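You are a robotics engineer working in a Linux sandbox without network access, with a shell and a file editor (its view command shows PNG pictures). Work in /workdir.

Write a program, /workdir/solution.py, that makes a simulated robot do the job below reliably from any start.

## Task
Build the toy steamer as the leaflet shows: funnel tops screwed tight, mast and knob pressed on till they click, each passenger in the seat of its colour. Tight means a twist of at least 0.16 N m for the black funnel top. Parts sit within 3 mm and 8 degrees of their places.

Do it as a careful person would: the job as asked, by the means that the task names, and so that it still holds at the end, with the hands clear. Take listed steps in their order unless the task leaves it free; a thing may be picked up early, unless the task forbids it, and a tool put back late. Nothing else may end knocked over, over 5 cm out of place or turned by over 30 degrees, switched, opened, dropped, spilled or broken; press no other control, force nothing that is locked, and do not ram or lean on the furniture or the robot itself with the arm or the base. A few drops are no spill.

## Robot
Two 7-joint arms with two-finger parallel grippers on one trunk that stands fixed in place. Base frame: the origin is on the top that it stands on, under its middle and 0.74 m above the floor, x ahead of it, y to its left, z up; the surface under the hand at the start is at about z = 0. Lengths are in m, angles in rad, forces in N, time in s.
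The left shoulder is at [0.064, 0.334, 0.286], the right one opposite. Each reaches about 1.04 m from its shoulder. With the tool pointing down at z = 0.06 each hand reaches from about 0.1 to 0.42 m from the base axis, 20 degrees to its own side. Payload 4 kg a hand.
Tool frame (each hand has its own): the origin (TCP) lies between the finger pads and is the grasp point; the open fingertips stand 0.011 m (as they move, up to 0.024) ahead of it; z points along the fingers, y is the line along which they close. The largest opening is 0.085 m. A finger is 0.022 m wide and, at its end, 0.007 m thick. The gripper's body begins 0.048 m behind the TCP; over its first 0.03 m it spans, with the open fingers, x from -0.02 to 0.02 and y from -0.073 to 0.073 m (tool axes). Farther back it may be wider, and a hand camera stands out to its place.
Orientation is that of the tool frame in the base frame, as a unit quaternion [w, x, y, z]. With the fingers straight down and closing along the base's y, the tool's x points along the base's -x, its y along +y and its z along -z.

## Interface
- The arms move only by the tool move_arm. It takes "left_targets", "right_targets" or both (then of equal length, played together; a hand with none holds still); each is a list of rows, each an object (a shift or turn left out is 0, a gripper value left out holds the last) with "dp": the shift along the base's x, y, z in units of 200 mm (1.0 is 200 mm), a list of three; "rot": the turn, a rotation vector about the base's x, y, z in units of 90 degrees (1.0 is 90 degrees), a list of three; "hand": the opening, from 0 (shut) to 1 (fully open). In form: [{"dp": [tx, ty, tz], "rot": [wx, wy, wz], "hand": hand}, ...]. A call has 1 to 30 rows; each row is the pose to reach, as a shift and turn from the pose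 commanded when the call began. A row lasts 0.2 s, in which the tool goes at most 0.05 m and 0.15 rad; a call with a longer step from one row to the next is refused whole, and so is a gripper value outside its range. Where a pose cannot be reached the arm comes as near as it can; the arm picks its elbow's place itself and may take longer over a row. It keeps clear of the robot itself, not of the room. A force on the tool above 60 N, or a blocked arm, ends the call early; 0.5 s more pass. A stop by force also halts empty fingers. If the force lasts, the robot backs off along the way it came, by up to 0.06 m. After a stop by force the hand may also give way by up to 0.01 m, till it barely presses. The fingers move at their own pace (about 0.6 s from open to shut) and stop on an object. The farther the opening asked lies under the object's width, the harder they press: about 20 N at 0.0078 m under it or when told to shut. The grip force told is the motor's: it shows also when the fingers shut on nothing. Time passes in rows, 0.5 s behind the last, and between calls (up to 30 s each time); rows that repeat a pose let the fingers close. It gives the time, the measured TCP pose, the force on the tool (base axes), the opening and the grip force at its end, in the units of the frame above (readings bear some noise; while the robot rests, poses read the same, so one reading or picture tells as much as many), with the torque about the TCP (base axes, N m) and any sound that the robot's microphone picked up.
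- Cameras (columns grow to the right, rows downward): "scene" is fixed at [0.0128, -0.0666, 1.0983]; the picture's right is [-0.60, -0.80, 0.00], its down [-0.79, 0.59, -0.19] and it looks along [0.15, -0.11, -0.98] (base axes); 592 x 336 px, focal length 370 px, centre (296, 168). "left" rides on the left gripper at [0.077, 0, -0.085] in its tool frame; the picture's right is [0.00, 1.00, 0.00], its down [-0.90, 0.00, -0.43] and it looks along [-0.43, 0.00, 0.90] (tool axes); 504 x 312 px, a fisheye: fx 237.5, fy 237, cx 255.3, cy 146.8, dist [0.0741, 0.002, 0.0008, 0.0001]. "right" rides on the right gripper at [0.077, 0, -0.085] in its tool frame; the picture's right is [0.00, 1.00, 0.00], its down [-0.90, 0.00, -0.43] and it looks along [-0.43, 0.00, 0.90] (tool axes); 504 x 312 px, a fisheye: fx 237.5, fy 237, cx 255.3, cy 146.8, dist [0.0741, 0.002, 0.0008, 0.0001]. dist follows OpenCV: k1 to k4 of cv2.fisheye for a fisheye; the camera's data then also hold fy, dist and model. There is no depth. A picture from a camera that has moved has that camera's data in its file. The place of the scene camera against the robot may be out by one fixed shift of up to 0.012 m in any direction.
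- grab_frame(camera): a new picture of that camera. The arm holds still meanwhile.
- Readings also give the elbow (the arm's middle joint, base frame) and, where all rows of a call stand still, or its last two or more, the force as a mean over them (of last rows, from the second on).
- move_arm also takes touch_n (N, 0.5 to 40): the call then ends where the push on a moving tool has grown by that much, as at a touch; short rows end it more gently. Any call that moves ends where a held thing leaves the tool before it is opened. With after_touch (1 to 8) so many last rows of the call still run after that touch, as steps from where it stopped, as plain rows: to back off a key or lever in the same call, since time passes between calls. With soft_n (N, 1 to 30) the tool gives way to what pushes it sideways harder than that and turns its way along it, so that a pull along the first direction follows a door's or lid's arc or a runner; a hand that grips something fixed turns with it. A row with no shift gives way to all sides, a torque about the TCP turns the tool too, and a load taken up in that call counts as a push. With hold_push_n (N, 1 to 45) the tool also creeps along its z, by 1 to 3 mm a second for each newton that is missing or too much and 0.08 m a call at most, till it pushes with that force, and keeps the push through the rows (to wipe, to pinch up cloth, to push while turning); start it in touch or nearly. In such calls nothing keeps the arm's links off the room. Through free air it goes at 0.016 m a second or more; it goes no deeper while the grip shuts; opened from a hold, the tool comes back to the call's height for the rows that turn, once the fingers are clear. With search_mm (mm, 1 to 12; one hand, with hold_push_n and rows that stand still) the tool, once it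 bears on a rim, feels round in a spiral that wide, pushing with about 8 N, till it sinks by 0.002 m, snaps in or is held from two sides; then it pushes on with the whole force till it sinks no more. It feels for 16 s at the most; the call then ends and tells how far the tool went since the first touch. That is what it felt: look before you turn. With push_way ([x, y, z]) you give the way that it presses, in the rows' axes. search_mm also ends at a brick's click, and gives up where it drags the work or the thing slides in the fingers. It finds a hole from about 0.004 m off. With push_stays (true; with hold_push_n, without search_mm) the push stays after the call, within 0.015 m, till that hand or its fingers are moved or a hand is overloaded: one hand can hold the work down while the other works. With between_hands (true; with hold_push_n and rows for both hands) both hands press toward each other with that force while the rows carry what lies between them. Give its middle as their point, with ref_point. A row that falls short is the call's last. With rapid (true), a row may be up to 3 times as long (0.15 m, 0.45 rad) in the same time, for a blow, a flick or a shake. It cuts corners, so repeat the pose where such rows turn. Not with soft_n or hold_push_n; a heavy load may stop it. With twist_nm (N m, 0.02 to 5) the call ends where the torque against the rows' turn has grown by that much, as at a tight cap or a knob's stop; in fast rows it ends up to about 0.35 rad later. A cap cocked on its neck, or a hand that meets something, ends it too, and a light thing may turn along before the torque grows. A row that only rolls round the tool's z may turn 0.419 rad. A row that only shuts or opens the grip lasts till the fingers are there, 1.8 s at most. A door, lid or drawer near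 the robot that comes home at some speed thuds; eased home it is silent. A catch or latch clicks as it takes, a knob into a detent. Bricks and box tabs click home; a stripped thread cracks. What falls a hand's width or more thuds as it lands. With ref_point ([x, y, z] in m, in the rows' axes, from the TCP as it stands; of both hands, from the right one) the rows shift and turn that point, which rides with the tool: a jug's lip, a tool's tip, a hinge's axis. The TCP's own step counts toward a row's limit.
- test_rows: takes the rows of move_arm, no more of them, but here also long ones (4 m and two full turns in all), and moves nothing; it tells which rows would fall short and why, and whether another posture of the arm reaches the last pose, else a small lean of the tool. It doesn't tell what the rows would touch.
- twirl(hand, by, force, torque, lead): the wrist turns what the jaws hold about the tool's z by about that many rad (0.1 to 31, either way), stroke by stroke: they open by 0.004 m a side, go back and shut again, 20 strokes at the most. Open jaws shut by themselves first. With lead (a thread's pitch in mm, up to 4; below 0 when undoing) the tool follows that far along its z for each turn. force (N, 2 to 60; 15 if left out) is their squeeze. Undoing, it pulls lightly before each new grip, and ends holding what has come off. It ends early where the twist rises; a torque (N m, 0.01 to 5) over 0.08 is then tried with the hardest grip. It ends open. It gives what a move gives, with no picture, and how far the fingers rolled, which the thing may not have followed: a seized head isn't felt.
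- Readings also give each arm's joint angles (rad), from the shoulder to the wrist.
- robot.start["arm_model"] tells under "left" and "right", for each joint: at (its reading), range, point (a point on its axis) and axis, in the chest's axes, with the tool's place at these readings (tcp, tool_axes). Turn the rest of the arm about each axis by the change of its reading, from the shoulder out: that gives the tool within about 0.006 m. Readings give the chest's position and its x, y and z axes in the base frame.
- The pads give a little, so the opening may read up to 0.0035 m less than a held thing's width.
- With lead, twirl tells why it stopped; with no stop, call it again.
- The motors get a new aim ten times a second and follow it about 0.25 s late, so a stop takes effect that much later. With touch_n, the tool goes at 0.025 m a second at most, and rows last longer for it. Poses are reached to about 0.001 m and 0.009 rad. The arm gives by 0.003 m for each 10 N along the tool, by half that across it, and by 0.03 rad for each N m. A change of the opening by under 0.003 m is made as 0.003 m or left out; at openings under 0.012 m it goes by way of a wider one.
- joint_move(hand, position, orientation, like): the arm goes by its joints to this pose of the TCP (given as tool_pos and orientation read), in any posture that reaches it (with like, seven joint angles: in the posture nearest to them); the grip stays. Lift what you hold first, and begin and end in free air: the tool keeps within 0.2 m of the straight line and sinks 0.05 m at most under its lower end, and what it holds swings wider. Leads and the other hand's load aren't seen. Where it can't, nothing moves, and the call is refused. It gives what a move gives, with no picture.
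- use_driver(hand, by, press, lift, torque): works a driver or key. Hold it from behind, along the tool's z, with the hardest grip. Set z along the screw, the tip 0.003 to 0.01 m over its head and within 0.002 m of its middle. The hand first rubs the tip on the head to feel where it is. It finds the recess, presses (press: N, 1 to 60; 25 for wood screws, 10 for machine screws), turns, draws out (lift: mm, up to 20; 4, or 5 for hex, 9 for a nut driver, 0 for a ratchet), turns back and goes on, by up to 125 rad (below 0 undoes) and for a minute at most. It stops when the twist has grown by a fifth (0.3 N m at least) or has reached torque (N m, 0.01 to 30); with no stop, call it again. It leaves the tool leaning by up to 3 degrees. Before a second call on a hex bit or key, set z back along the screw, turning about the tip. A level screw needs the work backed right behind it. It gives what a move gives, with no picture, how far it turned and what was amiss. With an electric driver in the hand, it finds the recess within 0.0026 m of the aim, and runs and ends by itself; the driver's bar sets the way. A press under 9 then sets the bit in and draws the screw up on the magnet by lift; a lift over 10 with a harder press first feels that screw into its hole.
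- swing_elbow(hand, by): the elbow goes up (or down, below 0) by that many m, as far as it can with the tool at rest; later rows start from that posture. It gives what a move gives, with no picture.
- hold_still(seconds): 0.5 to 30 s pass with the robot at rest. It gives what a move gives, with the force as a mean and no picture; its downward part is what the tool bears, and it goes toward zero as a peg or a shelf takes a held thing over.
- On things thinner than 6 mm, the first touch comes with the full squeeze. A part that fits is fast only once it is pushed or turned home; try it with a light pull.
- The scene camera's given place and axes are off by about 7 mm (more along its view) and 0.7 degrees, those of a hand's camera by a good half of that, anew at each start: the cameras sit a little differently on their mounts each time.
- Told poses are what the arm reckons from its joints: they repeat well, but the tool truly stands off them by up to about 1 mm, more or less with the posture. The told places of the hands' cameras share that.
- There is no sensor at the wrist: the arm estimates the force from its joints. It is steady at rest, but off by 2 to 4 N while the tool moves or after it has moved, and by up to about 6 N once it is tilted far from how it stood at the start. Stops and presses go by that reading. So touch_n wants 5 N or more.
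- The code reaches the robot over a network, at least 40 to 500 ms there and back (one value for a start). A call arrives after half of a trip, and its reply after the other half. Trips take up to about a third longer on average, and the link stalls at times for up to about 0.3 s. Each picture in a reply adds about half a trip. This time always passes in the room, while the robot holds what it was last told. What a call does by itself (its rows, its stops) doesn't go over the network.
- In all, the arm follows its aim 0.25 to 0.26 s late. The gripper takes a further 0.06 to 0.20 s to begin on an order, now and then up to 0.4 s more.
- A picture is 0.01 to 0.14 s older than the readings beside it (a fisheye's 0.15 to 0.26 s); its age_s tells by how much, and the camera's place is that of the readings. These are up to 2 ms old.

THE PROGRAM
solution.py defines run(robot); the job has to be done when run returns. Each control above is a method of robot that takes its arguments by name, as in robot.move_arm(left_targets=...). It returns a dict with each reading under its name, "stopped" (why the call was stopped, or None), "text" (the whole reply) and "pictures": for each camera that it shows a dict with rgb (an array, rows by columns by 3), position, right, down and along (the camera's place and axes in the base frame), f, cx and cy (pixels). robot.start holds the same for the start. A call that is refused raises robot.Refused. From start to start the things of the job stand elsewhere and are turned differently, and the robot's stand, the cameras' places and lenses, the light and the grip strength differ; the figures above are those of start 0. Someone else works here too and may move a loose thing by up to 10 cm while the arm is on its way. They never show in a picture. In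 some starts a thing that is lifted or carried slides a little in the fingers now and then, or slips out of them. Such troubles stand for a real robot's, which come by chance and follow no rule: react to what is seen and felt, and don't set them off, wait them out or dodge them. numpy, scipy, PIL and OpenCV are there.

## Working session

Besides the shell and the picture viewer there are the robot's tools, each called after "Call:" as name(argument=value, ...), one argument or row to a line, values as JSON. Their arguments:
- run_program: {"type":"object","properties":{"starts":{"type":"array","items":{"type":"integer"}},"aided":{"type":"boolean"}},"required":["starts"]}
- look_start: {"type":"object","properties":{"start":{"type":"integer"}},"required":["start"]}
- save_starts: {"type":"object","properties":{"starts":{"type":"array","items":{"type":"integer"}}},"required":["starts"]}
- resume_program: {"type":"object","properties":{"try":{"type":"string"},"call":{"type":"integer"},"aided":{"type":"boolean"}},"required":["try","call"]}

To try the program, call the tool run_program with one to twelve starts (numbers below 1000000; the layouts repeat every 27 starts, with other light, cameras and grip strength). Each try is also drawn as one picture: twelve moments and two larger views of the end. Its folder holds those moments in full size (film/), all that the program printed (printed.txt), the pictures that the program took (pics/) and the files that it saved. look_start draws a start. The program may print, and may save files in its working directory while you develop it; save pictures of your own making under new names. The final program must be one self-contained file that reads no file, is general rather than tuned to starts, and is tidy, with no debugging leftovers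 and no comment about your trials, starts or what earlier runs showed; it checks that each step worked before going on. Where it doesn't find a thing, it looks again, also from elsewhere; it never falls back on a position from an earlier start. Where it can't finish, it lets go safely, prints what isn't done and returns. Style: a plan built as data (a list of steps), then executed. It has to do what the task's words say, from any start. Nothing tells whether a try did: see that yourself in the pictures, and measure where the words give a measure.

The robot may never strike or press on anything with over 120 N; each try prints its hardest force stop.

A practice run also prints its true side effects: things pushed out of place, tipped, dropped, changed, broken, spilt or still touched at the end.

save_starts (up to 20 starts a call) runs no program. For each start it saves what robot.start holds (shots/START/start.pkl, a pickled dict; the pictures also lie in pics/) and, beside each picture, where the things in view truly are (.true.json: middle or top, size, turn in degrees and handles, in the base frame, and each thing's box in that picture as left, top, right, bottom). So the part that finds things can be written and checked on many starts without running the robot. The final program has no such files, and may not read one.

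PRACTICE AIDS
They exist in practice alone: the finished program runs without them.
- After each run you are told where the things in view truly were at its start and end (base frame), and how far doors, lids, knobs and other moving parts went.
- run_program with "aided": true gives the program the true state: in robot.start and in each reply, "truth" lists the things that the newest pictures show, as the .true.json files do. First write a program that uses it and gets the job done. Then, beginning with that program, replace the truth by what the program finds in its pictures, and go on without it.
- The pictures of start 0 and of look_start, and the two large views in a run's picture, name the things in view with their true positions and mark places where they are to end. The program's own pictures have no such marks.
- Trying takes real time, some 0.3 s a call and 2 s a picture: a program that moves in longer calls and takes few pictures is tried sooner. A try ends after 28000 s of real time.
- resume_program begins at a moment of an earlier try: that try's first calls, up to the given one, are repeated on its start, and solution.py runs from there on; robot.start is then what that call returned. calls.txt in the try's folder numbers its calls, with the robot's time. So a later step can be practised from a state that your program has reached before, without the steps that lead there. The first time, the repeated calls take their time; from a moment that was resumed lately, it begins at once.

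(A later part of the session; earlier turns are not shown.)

```bash
cd /workdir && cat src/a_head.py src/b_shapes.py src/c_vision.py
```

```text
"""Builds the toy steamer of the leaflet with two arms and their hand cameras."""
from contextlib import suppress
from dataclasses import dataclass, field
from functools import cached_property, lru_cache
from itertools import islice, permutations, product

import cv2
import numpy as np
from scipy.spatial.transform import Rotation

MM = 1e-3
DEG = np.pi / 180
UP = np.array([0.0, 0.0, 1.0])


# ---------------------------------------------------------------- poses

def shift(x=0.0, y=0.0, z=0.0):
    pose = np.eye(4)
    pose[:3, 3] = x, y, z
    return pose


def turn(x=0.0, y=0.0, z=0.0):
    pose = np.eye(4)
    pose[:3, :3] = cv2.Rodrigues(np.array([x, y, z], float))[0]
    return pose


def inverse(pose):
    result = np.eye(4)
    result[:3, :3] = pose[:3, :3].T
    result[:3, 3] = -pose[:3, :3].T @ pose[:3, 3]
    return result


def moved(pose, points):
    return np.asarray(points, float) @ pose[:3, :3].T + pose[:3, 3]


def nudged(pose, change, pivot=(0.0, 0.0, 0.0)):
    """The pose after a shift and a turn along the outer axes, the turn about a point of the body."""
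    centre = moved(pose, pivot)
    return shift(*(centre + change[:3])) @ turn(*change[3:6]) @ shift(*-centre) @ pose


def placed(pose, position):
    result = pose.copy()
    result[:3, 3] = position
    return result


def raised(pose, height):
    return shift(z=height) @ pose


def rotation_between(first, second):
    return Rotation.from_matrix(second[:3, :3] @ first[:3, :3].T).as_rotvec()


def heading(pose):
    return np.arctan2(pose[1, 0], pose[0, 0])


def wrapped(angle, period=2 * np.pi):
    return (angle + period / 2) % period - period / 2


def norm(vectors):
    return np.linalg.norm(vectors, axis=-1)


def unit(vectors):
    return vectors / (norm(vectors)[..., None] + 1e-12)


# ---------------------------------------------------------------- shapes

class Solid:
    """A convex body, given in mm as a stack of level rings that run counter-clockwise."""

    def __init__(self, rings, colour=None, top=None, contrast=(0, 0, 0), spacing=2.0):
        self.rings = np.asarray(rings, float) * MM
        self.colour, self.top = colour, top or colour
        self.contrast = unit(np.array(contrast, float))
        self.spacing = spacing * MM
        self.flat = len(self.rings) == 1
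        self.corners = self.rings.reshape(-1, 3)
        self.centre = (self.corners.min(0) + self.corners.max(0)) / 2
        self.radius = norm(self.corners - self.centre).max()
        ahead = np.roll(self.rings, -1, axis=1)
        sides = unit(np.cross(ahead[1:] - self.rings[:-1], self.rings[1:] - ahead[:-1]))
        self.normals = np.vstack([sides.reshape(-1, 3), -UP, UP])
        anchors = np.vstack([self.rings[:-1].reshape(-1, 3), self.rings[0, 0], self.rings[-1, 0]])
        self.offsets = (self.normals * anchors).sum(1)

    @cached_property
    def edges(self):
        """Points along all edges, with each edge's direction and its two faces."""
        levels, count, _ = self.rings.shape
        last = len(self.normals) - 1
        faces = np.vstack([np.full(count, last - 1), np.arange(last - 1).reshape(-1, count), np.full(count, last)])
        start = np.vstack([self.corners, self.rings[:-1].reshape(-1, 3)])
        end = np.vstack([np.roll(self.rings, -1, axis=1).reshape(-1, 3), self.rings[1:].reshape(-1, 3)])
        one = np.r_[faces[:-1].ravel(), np.roll(faces[1:-1], 1, axis=1).ravel()]
        other = np.r_[faces[1:].ravel(), faces[1:-1].ravel()]
        pieces = np.maximum(1, np.round(norm(end - start) / self.spacing)).astype(int)
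        edge = np.repeat(np.arange(len(start)), pieces)
        along = np.concatenate([(np.arange(n) + 0.5) / n for n in pieces])[:, None]
        return start[edge] + along * (end - start)[edge], unit(end - start)[edge], one[edge], other[edge]

    def contour(self, eye):
        """Points of the outline and of the sharp edges that face the eye; their directions; outward ways."""
        points, tangents, one, other = self.edges
        facing = self.normals @ eye > self.offsets
        sharp = (self.normals[one] * self.normals[other]).sum(1) < 0.5
        shown = (facing[one] != facing[other]) | (facing[one] & sharp)
        outward = points - self.centre if self.flat else self.normals[one] + self.normals[other]
        return points[shown], tangents[shown], outward[shown]

    @cached_property
    def skin(self):
        """Points spread over the faces, away from the edges, with normals and colours."""
        count = self.rings.shape[1]
        ahead = np.roll(self.rings, -1, axis=1)
        spots = [(0.5, 0.5)] if count > 8 else list(product((0.2, 0.5, 0.8), (0.3, 0.7)))
        points, faces = [], []
        for across, high in spots:
            line = self.rings + across * (ahead - self.rings)
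            points.append((line[:-1] + high * (line[1:] - line[:-1])).reshape(-1, 3))
            faces.append(np.arange(len(self.normals) - 2))
        for face, ring in ((-2, self.rings[0]), (-1, self.rings[-1])):
            rim = np.vstack([ring, (ring + np.roll(ring, -1, axis=0)) / 2]) if count <= 8 else ring
            for share in (0.55, 0.8):
                points.append(ring.mean(0) + share * (rim - ring.mean(0)))
                faces.append(np.full(len(rim), face))
        points, faces = np.vstack(points), np.concatenate(faces)
        return points, self.normals[faces], np.where(faces == -1, self.top, self.colour)

    @cached_property
    def cloud(self):
        """Points all over the surface."""
        spacing = max(self.spacing, 4 * MM)
        lines = [np.arange(low, high, spacing) for low, high in zip(self.corners.min(0), self.corners.max(0))]
        grid = np.stack(np.meshgrid(*lines), axis=-1).reshape(-1, 3)
        gaps = grid @ self.normals.T - self.offsets
        surface = grid - gaps.max(1)[:, None] * self.normals[gaps.argmax(1)]
        return thinned(np.vstack([self.edges[0], surface[np.abs(gaps.max(1) + spacing / 2) < 0.51 * spacing]]), spacing)

    def holds(self, points, margin=0.0):
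        """Whether each point lies inside the body, grown by the margin."""
        return (points @ self.normals.T - self.offsets).max(-1) < margin

    def hides(self, points, eye, margin):
        """Whether the body, grown by the margin, lies between each point and the eye."""
        hidden = np.zeros(len(points), bool)
        rays = eye - points
        near = norm(np.cross(unit(rays), self.centre - points)) < self.radius + margin
        if self.flat or not near.any():
            return hidden
        depth = self.offsets + margin - points[near] @ self.normals.T
        rate = rays[near] @ self.normals.T
        when = depth / np.where(np.abs(rate) < 1e-12, 1e-12, rate)
        enters = np.where(rate < 0, when, 0).max(1).clip(0)
        leaves = np.where(rate >= 0, when, 1).min(1)
        hidden[near] = leaves > enters
        return hidden


def level(outline, z):
    return np.c_[outline, np.full(len(outline), float(z))]


def oval(half_x, half_y, count=32):
    angle = np.arange(count) * 2 * np.pi / count
    return np.c_[half_x * np.cos(angle), half_y * np.sin(angle)]


def oblong(x0, x1, y0, y1):
    return np.array([[x0, y0], [x1, y0], [x1, y1], [x0, y1]], float)


def prism(outline, z0, z1, *colours, **options):
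    return Solid([level(outline, z0), level(outline, z1)], *colours, **options)


def block(length, width, z0, z1, *colours, **options):
    return prism(oblong(-length / 2, length / 2, -width / 2, width / 2), z0, z1, *colours, **options)


def lid(outline, z0, z1, *colours):
    """A prism whose upper edge is rounded."""
    return Solid([level(outline, z0), level(outline, z1 - 0.8), level(outline * (1 - 0.8 / outline.max(0)), z1)], *colours)


def lathe(profile, *colours, at=(0, 0), count=32, **options):
    return Solid([level(oval(r, r, count) + at, z) for r, z in profile], *colours, **options)


def rod(diameter, z0, z1, *colours, **options):
    return lathe([(diameter / 2, z0), (diameter / 2, z1)], *colours, **options)


def hole(diameter, z, at=(0, 0)):
    return lathe([(diameter / 2, z)], "any", at=at, count=16)


@dataclass(eq=False)
class Shape:
    """A thing's bodies, from the middle of its foot. Bodies without a colour only hide and obstruct."""
    name: str
    solids: list
    period: float = 0.0
    grip_level: float = 0.0
    reversible: bool = False

    @cached_property
    def corners(self):
        return np.vstack([solid.corners for solid in self.solids])

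    @cached_property
    def height(self):
        return self.corners[:, 2].max()

    @cached_property
    def radius(self):
        return norm(self.corners[:, :2]).max()

    @cached_property
    def middle(self):
        return UP * self.height / 2

    @cached_property
    def cloud(self):
        return np.vstack([solid.cloud for solid in self.solids if not solid.flat])

    @cached_property
    def skin(self):
        parts = [solid.skin for solid in self.solids if solid.colour and not solid.flat]
        points, normals, colours = (np.concatenate(column) for column in zip(*parts))
        spacing = max(3 * MM, self.radius / 12)
        keep = thinning(points + spacing * normals, spacing)
        return points[keep], normals[keep], colours[keep]

    def hides(self, points, eye, margin):
        return np.any([solid.hides(points, eye, margin) for solid in self.solids], axis=0)

    def contour(self, eye):
        parts = [(*solid.contour(eye), solid.contrast) for solid in self.solids if solid.colour]
        points, tangents, outward = (np.vstack([part[i] for part in parts]) for i in range(3))
        contrast = np.vstack([np.tile(part[3], (len(part[0]), 1)) for part in parts])
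        shown = ~self.hides(points, eye, -0.2 * MM)
        return points[shown], tangents[shown], outward[shown], contrast[shown]


def thinning(points, spacing):
    return np.unique(np.round(points / spacing).astype(int), axis=0, return_index=True)[1]


def thinned(points, spacing):
    return points[thinning(points, spacing)]


def hull_outline():
    stern = np.linspace(0, np.pi / 2, 16)
    bow = np.linspace(0, 1, 24)
    side = np.vstack([np.c_[-127.2 - 47.9 * np.cos(stern), 57.6 * np.sin(stern)],
                      np.c_[64.8 + 110.2 * bow, 57.6 * (1 - bow ** 2.36)]])
    return np.vstack([side[::-1], side[1:-1] * [1, -1]])


def rounded(length, width, radius):
    corner = oval(radius, radius, 20)[:6]
    corners = [corner + [length / 2 - radius, width / 2 - radius]]
    corners.append(corners[0][::-1] * [-1, 1])
    return np.vstack([*corners, -corners[0], -corners[1]])


def tray_body():
    outer, inner = rounded(320, 240, 20), rounded(306, 226, 13)
    rim = [prism(np.array([outer[i - 1], outer[i], inner[i], inner[i - 1]]), 0, TRAY_RIM) for i in range(len(outer))]
    return Shape("tray", [prism(outer, 0, TRAY_FLOOR), *rim])


def easel_section(z):
    front = np.c_[np.full(13, -75 + z / np.tan(60 * DEG)), np.linspace(213, -213, 13)]
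    return level(np.vstack([front, [[76, -213], [76, 213]]]), z)


def passenger(colour):
    return Shape(f"{colour} passenger", [
        lathe([(8.2, 0), (8.9, 1), (8.9, 26), (7.9, 29), (5.5, 31.5)], colour),
        lathe([(4.5, 31.5), (7.2, 35), (8, 39), (7.2, 43)], "wood"),
        rod(17.8, 43, 45, colour), lathe([(6.1, 45), (5.5, 49)], colour)], grip_level=14 * MM)


DECK_LEVEL = 40
POSTS = [(12, 0), (-48, 0)]
SEATS = {"blue": (-101, 42), "purple": (-101, -42), "yellow": (63, 42), "green": (63, -42)}
SEAT_CONTRAST = {"blue": (-1, -0.8, -0.3), "purple": (-0.6, -1, 0), "yellow": (0.4, 0.4, -1), "green": (-1, 0.3, 0)}

HULL = Shape("hull", [
    prism(hull_outline(), DECK_LEVEL - 4, DECK_LEVEL, "wood", contrast=(1, 0.3, 0), spacing=3),
    *[lathe([(12.4, DECK_LEVEL), (12.4, 45.6), (11.4, 46.8)], colour, at=SEATS[colour], contrast=way)
      for colour, way in SEAT_CONTRAST.items()],
    *[rod(10, DECK_LEVEL, 138, at=at, count=12) for at in POSTS],
    rod(8, DECK_LEVEL, 62, at=(-150, 0), count=12), rod(8, DECK_LEVEL, 50, at=(125, 0), count=12)],
    period=2 * np.pi)
TRAY_FLOOR, TRAY_RIM = 5, 14
TRAY = Shape("tray", [prism(rounded(320, 240, 20), TRAY_RIM - 2, TRAY_RIM, "wood", contrast=(1, -0.5, -0.7), spacing=5)],
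             period=np.pi)
TRAY_BODY = tray_body()
SHOULDER = Shape("shoulder", [rod(100, 0, 220, count=16, spacing=12), rod(150, 220, 350, count=16, spacing=12)])
POLE = Shape("camera pole", [rod(106, 0, 65, count=16, spacing=12), prism(oblong(-90, 32, -34, 34), 65, 700, spacing=20)])
LEAFLET = Shape("leaflet", [Solid([easel_section(z) for z in (0, 20, 40, 60, 90, 130, 190, 258)], "white", spacing=6)],
                period=2 * np.pi)
BOAT = Shape("lifeboat", [prism(oval(27, 9.5, 40), 0, 13.3, "orange"), lid(oval(27, 9.5, 40), 13.3, 15, "white")],
             period=np.pi, grip_level=4 * MM)
SALOON = Shape("saloon", [block(120, 54, 0, 30, "white"), hole(11, 30, (30, 0)), hole(11, 30, (-30, 0))],
               period=np.pi, grip_level=19 * MM, reversible=True)
DECK = Shape("upper deck", [block(124, 58, 0, 8, "blue"), hole(11, 8, (30, 0)), hole(11, 8, (-30, 0))],
             period=np.pi, grip_level=-4 * MM, reversible=True)
ROOF = oblong(-17, 17, -20.6, 20.6)
CABIN = Shape("cabin", [block(30.6, 39.6, 0, 25, "yellow"), lid(ROOF, 25, 28, "green", "greenish")],
              period=np.pi, grip_level=11 * MM)
WHEELHOUSE = Shape("wheelhouse", [block(30.6, 39.6, 0, 51, "white"), lid(ROOF, 51, 54, "red")],
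                   period=np.pi, grip_level=26 * MM)
FUNNEL = Shape("funnel", [rod(29.3, 0, 34, "red"), hole(11.4, 34)], grip_level=12 * MM, reversible=True)
BAND = Shape("funnel band", [lathe([(14.6, 0), (15, 11.9)], "white"), hole(11, 11.9)], grip_level=2.5 * MM, reversible=True)
TOP = Shape("funnel top", [rod(28.8, 0, 22, "black"), hole(22.4, 22), hole(11, 0)], grip_level=6 * MM)
BUOY = Shape("lifebuoy", [lathe([(15, 0), (16.5, 2), (17, 5.15), (16.5, 8.3), (15, 10.3)], "striped"), hole(11.3, 10.3)],
             grip_level=2 * MM, reversible=True)
MAST = Shape("mast", [rod(16, 0, 72, "wood"), rod(9, 72, 117, "wood")], grip_level=50 * MM)
BASKET = Shape("basket", [lathe([(12.4, 0), (13.4, 1.5), (13.9, 15.6)], "green", "greenish"), hole(23, 15.6), hole(9, 0)],
               grip_level=3 * MM)
KNOB = Shape("knob", [lathe([(8.8, 0), (10.3, 5), (10.8, 10), (10.2, 14), (8.4, 17.5), (5.7, 20.2), (2.4, 21.7)], "yellow"),
                      hole(9, 0)], grip_level=3 * MM)
PASSENGERS = {colour: passenger(colour) for colour in SEATS}


# ---------------------------------------------------------------- the hand

MAX_OPENING = 85 * MM
PAD_DEPTH, PAD_HALF_WIDTH = 7 * MM, 11 * MM
CAMERA_TILT = 25.5 * DEG
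CAMERA_MOUNT = shift(0.077, 0, -0.085) @ turn(y=-CAMERA_TILT) @ turn(z=np.pi / 2)


def fingertip(opening):
    """How far ahead of the TCP the fingertips stand."""
    return np.sqrt(57.1 ** 2 - (opening / MM / 2 - 4.9) ** 2) * MM - 32 * MM


def hand_shape(opening):
    """The hand in the tool frame: first what its own camera sees of it, then the rest."""
    return hand_opened_by(round(opening / MM))
< truncated lines 357-537 >
...of the shape's points the picture shows."""
        world = moved(pose, points)
        clear = self.view.clear_in_hand if self.in_hand else self.view.clear
        shown = sample(clear, self.view.project(world)) > 0.99
        for other in self.others + [self.view.fingers] * self.in_hand:
            back = inverse(other.pose)
            eye = moved(back, self.view.camera[:3, 3])
            shown[shown] = ~other.shape.hides(moved(back, world[shown]), eye, 1.5 * MM)
        return shown

    def contour(self, pose):
        """The contour's points that show, their pixels, normals and contrasts; and what share of all they are."""
        in_camera = inverse(self.view.camera) @ pose
        points, tangents, outward, contrast = self.shape.contour(inverse(in_camera)[:3, 3])
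        pixels = self.view.pixels(moved(in_camera, points))
        along, out = (self.view.pixels(moved(in_camera, points + MM * way)) - pixels for way in (tangents, outward))
        normals = unit(along[:, ::-1] * [1, -1])
        normals *= np.where((normals * out).sum(1) < 0, -1, 1)[:, None]
        shown = self.shown(points, pose)
        return points[shown], pixels[shown], normals[shown], contrast[shown], shown.mean()

    def measure(self, pose, reach):
        """Contour points with the pixels of the edges found beside them, their normals and weights."""
        points, pixels, normals, contrast, _ = self.contour(pose)
        if not len(points):
            return points, pixels, normals, np.zeros(0)
        offsets, strength = self.view.edges(pixels, normals, contrast, reach)
        apart = pixels[None] - pixels[:, None]
        across = np.abs((apart * normals[:, None]).sum(2))
        crowded = ((across > 0.7) & (across < 2.8) & (norm(apart) < across + 1) & (np.abs(normals @ normals.T) > 0.9))
        weights = ramp(strength, 4, 12) * np.where(crowded.any(1), 0.15, 1)
        return points, pixels + offsets[:, None] * normals, normals, weights

    def agreement(self, pose):
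        """The shares of the contour that shows, of that which lies on edges, and of the skin in its colour."""
        _, pixels, normals, contrast, share = self.contour(pose)
        if len(pixels) < 12:
            return 0.0, 0.0, 0.0
        offsets, strength = self.view.edges(pixels, normals, contrast, 2.0)
        aligned = (sample(self.view.grain, pixels) * doubled(normals)).sum(1) > 0.1
        on_edges = np.mean(ramp(np.abs(offsets), 1.6, 0.6) * ramp(strength, 2, 6) * aligned)
        points, faces, colours = self.shape.skin
        eye = moved(inverse(pose), self.view.camera[:3, 3])
        shown = ((unit(eye - points) * faces).sum(1) > 0.3) & ~self.shape.hides(points, eye, -0.2 * MM)
        shown &= self.shown(points, pose)
        spots = self.view.project(moved(pose, points))
        match = [sample(self.view.colour(name), spots[shown & (colours == name)]) for name in set(colours)]
        return share, on_edges, np.concatenate(match).mean() if shown.any() else 0.0

    def slide(self, pose, shifts):
        """Of the pose under each of these shifts, the one whose contour lies best on edges, and its score."""
        points, _, normals, _, share = self.contour(pose)
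        if len(points) < 12:
            return pose, 0.0
        every = max(1, len(points) // 80)
        pixels = self.view.project(moved(pose, points[::every]) + shifts[:, None])
        scores = (sample(self.view.grain, pixels) * doubled(normals[::every])).sum(2).mean(1)
        scores -= 0.05 * norm(shifts) / norm(shifts).max()
        return shift(*shifts[scores.argmax()]) @ pose, scores.max() * min(1, 2 * share)


def doubled(normals):
    return np.c_[normals[:, 0] ** 2 - normals[:, 1] ** 2, 2 * normals[:, 0] * normals[:, 1]]


def square(half, step, axes=(0, 1)):
    line = np.arange(-round(half / step), round(half / step) + 1) * step
    shifts = np.zeros((len(line) ** 2, 3))
    shifts[:, list(axes)] = list(product(line, line))
    return shifts


EDGE_NOISE = 0.6


def adjust(sights, poses_of, spreads, reaches):
    """Finds the parameters, each expected at 0 within its spread, that lay the sights' contours on the edges.

    poses_of gives the shape's pose in each sight for some parameters.
    """
    spreads = np.asarray(spreads, float)
    free = np.flatnonzero(spreads)
    values = np.zeros(len(spreads))
    for reach in reaches:
        found = [sight.measure(pose, reach) for sight, pose in zip(sights, poses_of(values))]
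        trust = np.concatenate([weights for *_, weights in found])

        def errors(trial):
            return np.concatenate([((sight.view.project(moved(pose, points)) - pixels) * normals).sum(1)
                                   for sight, pose, (points, pixels, normals, _) in zip(sights, poses_of(trial), found)])

        error = errors(values)
        slopes = np.array([(errors(values + 1e-5 * step) - error) / 1e-5 for step in np.eye(len(values))[free]]).T
        change = np.zeros(len(free))
        for _ in range(5):
            weights = trust / (1 + ((error + slopes @ change) / (0.3 * reach)) ** 2) / EDGE_NOISE ** 2
            stiffness = slopes.T @ (weights[:, None] * slopes) + np.diag(spreads[free] ** -2)
            change = -np.linalg.solve(stiffness, slopes.T @ (weights * error) + values[free] / spreads[free] ** 2)
        values[free] += change
    return values


@dataclass
class Match:
    """A thing, and how well some pictures bear it out."""
    thing: Thing
    shown: float
    on_edges: float
    in_colour: float

    @property
    def score(self):
        return (self.on_edges + 0.6 * self.in_colour) * min(1, 0.5 + self.shown)

    @property
    def good(self):
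        return self.shown > 0.1 and self.on_edges > 0.5 and self.in_colour > 0.4


def judge(sights, pose):
    marks = np.array([sight.agreement(pose) for sight in sights])
    weights = [share ** 2 / norm((sight.view.camera - pose)[:3, 3]) ** 2 + 1e-9 for sight, share in zip(sights, marks[:, 0])]
    return Match(Thing(sights[0].shape, pose), marks[:, 0].max(), *np.average(marks[:, 1:], axis=0, weights=weights))


def fit(sights, pose, spreads, reaches=(3, 2, 1.5, 1.5)):
    """Refines a pose; the spreads say how freely it may shift along and turn about the base's axes."""
    middle = sights[0].shape.middle
    change = adjust(sights, lambda values: [nudged(pose, values, middle)] * len(sights), spreads, reaches)
    return judge(sights, nudged(pose, change, middle))


def resting(shape, pose, play=0.02, lift=0.0):
    """The spreads of a thing that rests on a level surface."""
    spins_freely = shape.period == 0 and abs(pose[2, 2]) > 0.9
    return [play, play, lift, 0, 0, 0 if spins_freely else 10 * play]


def track(sight, pose):
    """Finds a resting thing within a few mm of where it is expected."""
    pose, _ = sight.slide(pose, square(6 * MM, 1 * MM))
    reaches = (6, 4, 3, 2, 1.5, 1.5) if sight.shape.radius > 0.1 else (3, 2, 1.5, 1.5)
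    return fit([sight], pose, resting(sight.shape, pose), reaches)


def grid_step(shape):
    return max(2 * MM, shape.radius / 45)


def headings(shape, attitude):
    """The attitude, turned to every heading at which the shape looks different."""
    span = shape.period if abs(attitude[2, 2]) > 0.5 else 2 * np.pi
    count = span * norm(moved(attitude, shape.corners)[:, :2]).max() / grid_step(shape) / 3
    return [turn(z=yaw) @ attitude for yaw in np.linspace(0, span, max(1, int(count)), endpoint=False)]


def probes(shape, attitude):
    """Spots that show the shape's colours from any place above it, and spots around it that don't."""
    points, normals, colours = shape.skin
    names = tuple(sorted(set(colours)))
    eye = moved(inverse(attitude), 10 * UP)
    upward = np.flatnonzero((normals @ attitude[2, :3] > 0.45) & ~shape.hides(points, eye, -0.2 * MM))
    upward = upward[::max(1, len(upward) // 40)]
    inside = moved(attitude, (points - 2.5 * MM * normals)[::max(1, len(points) // 60)])
    tops = moved(attitude, points[upward])
    corners = moved(attitude, shape.corners)
    rim = cv2.convexHull(corners[:, :2].astype(np.float32))[:, 0]
    widest = corners[norm(corners[:, None, :2] - rim).min(1) < 0.1 * MM, 2]
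    side = np.roll(rim, -1, axis=0) - rim
    marks = np.linspace(0, norm(side).sum(), 25)[:-1] + 1e-4
    edge = np.searchsorted(np.cumsum(norm(side)), marks)
    around = rim[edge] + unit(side[edge]) * (marks - np.cumsum(norm(side))[edge] + norm(side[edge]))[:, None]
    around += unit(side[edge][:, ::-1] * [1, -1]) * max(4 * MM, shape.radius / 20)
    around = level(around, widest.max() if shape.radius < 0.2 else widest.min())
    return ([(spot, tuple(name for name in names if name != "greenish"), 0.5 / len(inside)) for spot in inside]
            + [(spot, name, 0.5 / len(tops)) for spot, name in zip(tops, colours[upward])]
            + [(spot, names, -0.5 / len(around)) for spot in around])


def proposals(sight, attitudes, area, most):
    """Poses inside the area (x0, x1, y0, y1) at which the picture shows the shape's colours, the best first."""
    shape, view = sight.shape, sight.view
    step, cell = grid_step(shape), 6
    rim = int((shape.radius + shape.height) / step) + 6
    counts = [int(np.ceil((area[i + 1] - area[i]) / step / cell)) * cell for i in (0, 2)]
    lines = [area[2 * i] + step * np.arange(-rim, counts[i] + rim) for i in (0, 1)]
    ground = np.stack(np.meshgrid(*lines, indexing="ij"), axis=-1)
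    free = view.mask([(solid, other.pose) for other in sight.others for solid in other.shape.solids]) * view.clear
    pixels, maps, found = {}, {}, []
    for attitude in attitudes:
        score = np.zeros(counts, np.float32)
        for spot, name, weight in probes(shape, attitude):
            height = round(spot[2] / (2 * step))
            if height not in pixels:
                pixels[height] = view.project(np.dstack([ground, np.full(ground.shape[:2], 2 * step * height)]))
            if (height, name) not in maps:
                maps[height, name] = sample(free * (view.colour(name) - 0.3), pixels[height]) + 0.3
            i, j = np.round(spot[:2] / step).astype(int) + rim
            score += weight * maps[height, name][i:i + counts[0], j:j + counts[1]]
        cells = score.reshape(counts[0] // cell, cell, -1, cell).swapaxes(1, 2).reshape(counts[0] // cell, -1, cell ** 2)
        for i, j in zip(*np.nonzero(cells.max(2) > 0.3)):
            di, dj = divmod(cells[i, j].argmax(), cell)
            found.append((cells[i, j].max(), ground[rim + cell * i + di, rim + cell * j + dj], attitude))
    found.sort(key=lambda entry: -entry[0])
    return [shift(*place) @ attitude for _, place, attitude in found[:most]]


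def search(sight, attitudes, area, count=1):
    """Finds up to so many things of a shape that rest in the area in one of these attitudes, the best first."""
    shape, view = sight.shape, sight.view
    faint = "wood" in shape.skin[2] and shape.radius < 0.05
    poses = proposals(sight, attitudes, area, 1000 if faint else 25 if shape.radius > 0.1 else 50 * count)
    shifts = square(max(7.5 * MM, shape.radius / 8), 1.5 * MM)
    tried, matches = [], []
    for pose, score in sorted((Sight(view, shape).slide(pose, shifts) for pose in poses), key=lambda entry: -entry[1]):
        if score < 0.2 or len(tried) >= 4 + 2 * count:
            break
        if all(norm((pose - old)[:3, 3]) > 5 * MM or norm(rotation_between(pose, old)) > 0.3 for old in tried):
            tried.append(pose)
            matches.append(track(sight, pose))
    return sorted((match for match in matches if match.good), key=lambda match: -match.score)


def search_tumbled(sights, area, masked):
    """Finds a thing that lies in the area at any height and slant, from two views; the masked things are not it."""
    first, second = sights
    shape, eye = first.shape, first.view.camera[:3, 3]
    slants = np.arange(0, 91 if shape.reversible else 181, 22.5) * DEG
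    ways = [turn(y=slant) for slant in slants] + [turn(x=slant) for slant in slants[1:-1] if shape.period]
    attitudes = [raised(attitude, height) for way in ways for height in (0.03, 0.09)
                 for attitude in headings(shape, way @ shift(*-shape.middle))]
    guesses = []
    for pose in proposals(Sight(first.view, shape, masked), attitudes, area, 400):
        pose, _ = first.slide(pose, square(7.5 * MM, 1.5 * MM))
        pose, score = second.slide(pose, np.outer(np.arange(-50, 51, 2) * MM, unit(moved(pose, shape.middle) - eye)))
        guesses.append((score + first.slide(pose, square(MM, MM))[1], pose))
    guesses.sort(key=lambda guess: -guess[0])
    for most in (16, 4):
        matches = [fit(sights, pose, [0.01] * 3 + [0.3] * 3, (4, 3, 3, 2, 1.5, 1.5)) for _, pose in guesses[:most]]
        guesses = sorted(((match.score, match.thing.pose) for match in matches), key=lambda guess: -guess[0])
    return matches


def fit_in_hand(sight, held, lifted):
    """The pose in the tool frame of the part between the fingers. It may roll as they shut, and slide once lifted."""
    tool = sight.view.tool
    expected, axes = tool @ held.pose, turn(z=heading(tool))[:3, :3]

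    def refined(way, spreads):
        pose, _ = sight.slide(expected, np.outer(np.arange(-12, 13) * MM, way))
        change = adjust([sight], lambda values: [shift(*axes @ values) @ pose], np.array(spreads) * MM, (3, 2, 1.5, 1.5))
        return judge([sight], shift(*axes @ change) @ pose)

    match = refined(UP, (0.1, 0.4, 5)) if lifted else refined(axes[:, 0], (2, 0.4, 0.05))
    if lifted and norm(match.thing.position - expected[:3, 3]) > 1.5 * MM:
        match = refined(UP, (4, 0.4, 4))
    dbg("in hand" if lifted else "gripped", axes.T @ (match.thing.pose - expected)[:3, 3] * 1000, match)  #DBG
    return inverse(tool) @ match.thing.pose if match.on_edges > 0.4 else held.pose


def seat_colours(views, hull):
    """Where the seat of each colour is, in the hull's frame."""
    def match(colour, place):
        ring = moved(hull, level(oval(11, 11) + place, 47) * MM)
        return sum(sample(view.colour(colour), view.project(ring)).mean() for view in views)
    best = max(permutations(SEATS.values()), key=lambda places: sum(map(match, SEATS, places)))
    return dict(zip(SEATS, best))


def calibrate(views, hull):
    """How the camera truly sits on its mount, from views of the bare hull from several sides; and the hull's pose."""
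    def correction(values):
        return shift(*values[:3]) @ turn(*values[3:6])

    def poses_of(values):
        pose = nudged(hull, values[6:12])
        return [view.camera @ inverse(view.told @ correction(values)) @ shift(*wobble) @ pose
                for view, wobble in zip(views, values[12:].reshape(-1, 3))]

    spreads = [5 * MM] * 3 + [0.01] * 3 + [0.02, 0.02, 0, 0, 0, 0.1] + [0.3 * MM] * 3 * len(views)
    values = adjust([Sight(view, HULL) for view in views], poses_of, spreads, (12, 9, 6, 4, 3, 2, 1.5, 1.5))
    return correction(values), nudged(hull, values[6:12])
```

```bash
cd /workdir && sed -n 278,304p src/b_shapes.py; sed -n 1,160p src/c_vision.py
```

```text
def hand_shape(opening):
    """The hand in the tool frame: first what its own camera sees of it, then the rest."""
    return hand_opened_by(round(opening / MM))


@lru_cache(maxsize=None)
def hand_opened_by(millimetres):
    inner, tip = millimetres / 2, fingertip(millimetres * MM) / MM
    solids = []
    for side in (1, -1):
        def section(half_x, y0, y1, z):
            return level(oblong(-half_x, half_x, *sorted((side * y0, side * y1))), z)
        solids += [
            Solid([section(11, inner, inner + 11, tip - 37), section(11, inner, inner + 7, tip)], spacing=4),
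            Solid([section(15, inner - 1, inner + 32, tip - 60), section(15, inner, inner + 30, tip - 43),
                   section(13, inner, inner + 11, tip - 37)], spacing=5),
            Solid([section(19.5, 5, 50 + inner / 2, -82), section(19.5, inner - 3, inner + 32, tip - 55)], spacing=5)]
    solids += [block(36, 70, -100, -59, spacing=5), rod(77, -150, -96, count=16, spacing=6),
               prism(oblong(38, 101, -17, 17), -128, -75, spacing=5),
               prism(oblong(30, 82, -46, 46), -164, -137, spacing=6), rod(90, -350, -150, count=12, spacing=15),
               block(40, 70, -78, -48, spacing=5)]
    return Shape("hand", solids)


FINGER_SOLIDS, SEEN_OF_HAND = 6, 8


# ---------------------------------------------------------------- pictures

def ramp(values, low, high):
    return np.clip((values - low) / (high - low), 0, 1)


# colour: (hue, hue tolerance, least saturation, greatest saturation)
HUES = {"red": (0, 13, 0.42, 2), "orange": (26, 10, 0.66, 2), "yellow": (52, 11, 0.5, 2),
        "green": (125, 32, 0.4, 2), "blue": (217, 18, 0.3, 2), "purple": (276, 26, 0.25, 2),
        "wood": (37, 18, 0.14, 0.8), "table": (125, 45, 0.1, 0.42), "greenish": (125, 45, 0.1, 2)}


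class View:
    """A picture of a hand's camera, with the camera's pose and what the hand covers of it."""

    def __init__(self, picture, opening, correction=np.eye(4), held=None):
        self.rgb = np.asarray(picture["rgb"], np.float32)
        self.focal = np.array([picture["f"], picture.get("fy", picture["f"])])
        self.centre = np.array([picture["cx"], picture["cy"]])
        self.distortion = np.asarray(picture["dist"], float)
        axes = np.array([picture["right"], picture["down"], picture["along"]]).T
        self.told = shift(*picture["position"])
        self.told[:3, :3] = Rotation.from_matrix(axes).as_matrix()
        self.tool = self.told @ inverse(CAMERA_MOUNT)
        self.camera = self.told @ correction
        self.opening, self.held = opening, held
        self.colours = {}

    def pixels(self, points):
        """Where points in the camera's own axes show."""
        off_axis = norm(points[..., :2]) + 1e-12
        angle = np.arctan2(off_axis, points[..., 2])
        bent = angle * np.polyval([*self.distortion[::-1], 1], angle ** 2)
        return self.centre + self.focal * points[..., :2] * (bent / off_axis)[..., None]

    def project(self, points):
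        return self.pixels(moved(inverse(self.camera), points))

    def mask(self, bodies):
        """Which pixels are clear of the picture's rim and of these bodies at their poses."""
        rows, columns = self.rgb.shape[:2]
        free = np.zeros((rows, columns), np.uint8)
        cv2.circle(free, tuple(self.centre.astype(int).tolist()), int(1.1 * self.focal[0]), 1, -1)
        for solid, pose in bodies:
            points = moved(inverse(self.camera) @ pose, solid.edges[0])
            points = points[points[:, 2] > 0]
            if len(points):
                cv2.fillConvexPoly(free, cv2.convexHull(np.round(self.pixels(points)).astype(np.int32)), 0)
        return cv2.erode(free, np.ones((7, 7), np.uint8), borderValue=0).astype(np.float32)

    @cached_property
    def clear(self):
        bodies = [(solid, self.tool) for solid in hand_shape(self.opening).solids[:SEEN_OF_HAND]]
        if self.held:
            bodies += [(solid, self.tool @ self.held.pose) for solid in self.held.shape.solids]
        return self.mask(bodies)

    @cached_property
    def clear_in_hand(self):
        return self.mask([(solid, self.tool) for solid in hand_shape(self.opening).solids[FINGER_SOLIDS:SEEN_OF_HAND]])

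    @cached_property
    def fingers(self):
        return Thing(Shape("fingers", hand_shape(self.opening).solids[:FINGER_SOLIDS]), self.tool)

    @cached_property
    def hsv(self):
        return cv2.split(cv2.cvtColor(cv2.GaussianBlur(self.rgb, (0, 0), 0.8) / 255, cv2.COLOR_RGB2HSV))

    def colour(self, name):
        """How well each pixel agrees with a colour, or with any of a tuple of colours, from 0 to 1."""
        if name not in self.colours:
            hue, saturation, value = self.hsv
            if isinstance(name, tuple):
                match = np.max([self.colour(one) for one in name], axis=0)
            elif name == "striped":
                red, white = (cv2.dilate(self.colour(one), np.ones((13, 13))) for one in ("red", "white"))
                match = cv2.dilate(self.colour(("red", "white")), np.ones((3, 3))) * red * white
            elif name == "white":
                match = ramp(saturation, 0.3, 0.18) * ramp(value, 0.3, 0.42) * (1 - self.colour("table"))
            elif name == "black":
                match = np.maximum(ramp(value, 0.33, 0.22), ramp(value, 0.68, 0.5) * ramp(saturation, 0.3, 0.2)
                                   * (1 - self.colour("table")))
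            else:
                middle, spread, least, most = HUES[name]
                match = (ramp(np.abs(wrapped(hue - middle, 360)), 1.3 * spread, 0.8 * spread) * ramp(value, 0.05, 0.1)
                         * ramp(saturation, 0.8 * least, 1.1 * least) * ramp(saturation, 1.1 * most, 0.9 * most))
            self.colours[name] = match.astype(np.float32)
        return self.colours[name]

    @cached_property
    def grain(self):
        """The direction of the edges as a doubled angle, of length 1 on strong edges."""
        smooth = cv2.GaussianBlur(self.rgb, (0, 0), 1.0)
        gx, gy = (cv2.Sobel(smooth, -1, dx, 1 - dx, scale=1 / 8) for dx in (1, 0))
        xx, yy, xy = (gx * gx).sum(2), (gy * gy).sum(2), (gx * gy).sum(2)
        return np.dstack([xx - yy, 2 * xy]) / (xx + yy + 30)[..., None]

    def edges(self, pixels, normals, contrast, reach):
        """How far along its normal the nearest clear edge lies from each pixel, and how strong that is."""
        steps = np.arange(-reach - 1, reach + 1.01, 0.25)
        line = pixels[:, None] + steps[:, None] * normals[:, None]
        aside = (normals[:, ::-1] * [1, -1])[:, None]
        profile = sum(sample(self.rgb, line + k * aside, cv2.INTER_CUBIC) for k in (-1, 0, 1)) / 3
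        slope, steps = (profile[:, :-6] - profile[:, 6:]) / 1.5, steps[4:-4]
        strength = np.where(contrast.any(1)[:, None], (slope * contrast[:, None]).sum(2), norm(slope))
        before, here, after = strength[:, :-2], strength[:, 1:-1], strength[:, 2:]
        peaks = np.where((here >= before) & (here > after), here, 0).clip(0)
        best = np.arange(len(pixels)), np.argmax(np.sqrt(peaks) * np.exp(-0.5 * (steps / reach) ** 2), axis=1)
        bend = np.minimum(before[best] - 2 * here[best] + after[best], -1e-6)
        return steps[best[1]] + 0.125 * np.clip((before[best] - after[best]) / bend, -1, 1), peaks[best]


def sample(image, pixels, method=cv2.INTER_LINEAR):
    """The image's values at pixels, 0 outside it."""
    grid = np.asarray(pixels, np.float32)
    if grid.size == 0:
        return np.zeros(grid.shape[:-1] + image.shape[2:], np.float32)
    values = cv2.remap(image, grid if grid.ndim == 3 else grid[None], None, method)
    return values if grid.ndim == 3 else values[0]


# ---------------------------------------------------------------- fitting shapes to pictures

@dataclass(eq=False)
class Thing:
    shape: Shape
    pose: np.ndarray

    @property
    def position(self):
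        return self.pose[:3, 3]

    @property
    def middle(self):
        return moved(self.pose, self.shape.middle)

    @property
    def width(self):
        """How far it spreads along y: for a thing posed in the tool frame, between the fingers."""
        return np.ptp(moved(self.pose, self.shape.corners)[:, 1])

    @property
    def upright(self):
        return self.pose[2, 2] > 0.9999


@dataclass
class Sight:
    """A shape in one view, and the other things that may hide it there."""
    view: View
    shape: Shape
    others: list = field(default_factory=list)
    in_hand: bool = False

    def shown(self, points, pose):
        """Which of the shape's points the picture shows."""
        world = moved(pose, points)
        clear = self.view.clear_in_hand if self.in_hand else self.view.clear
        shown = sample(clear, self.view.project(world)) > 0.99
```

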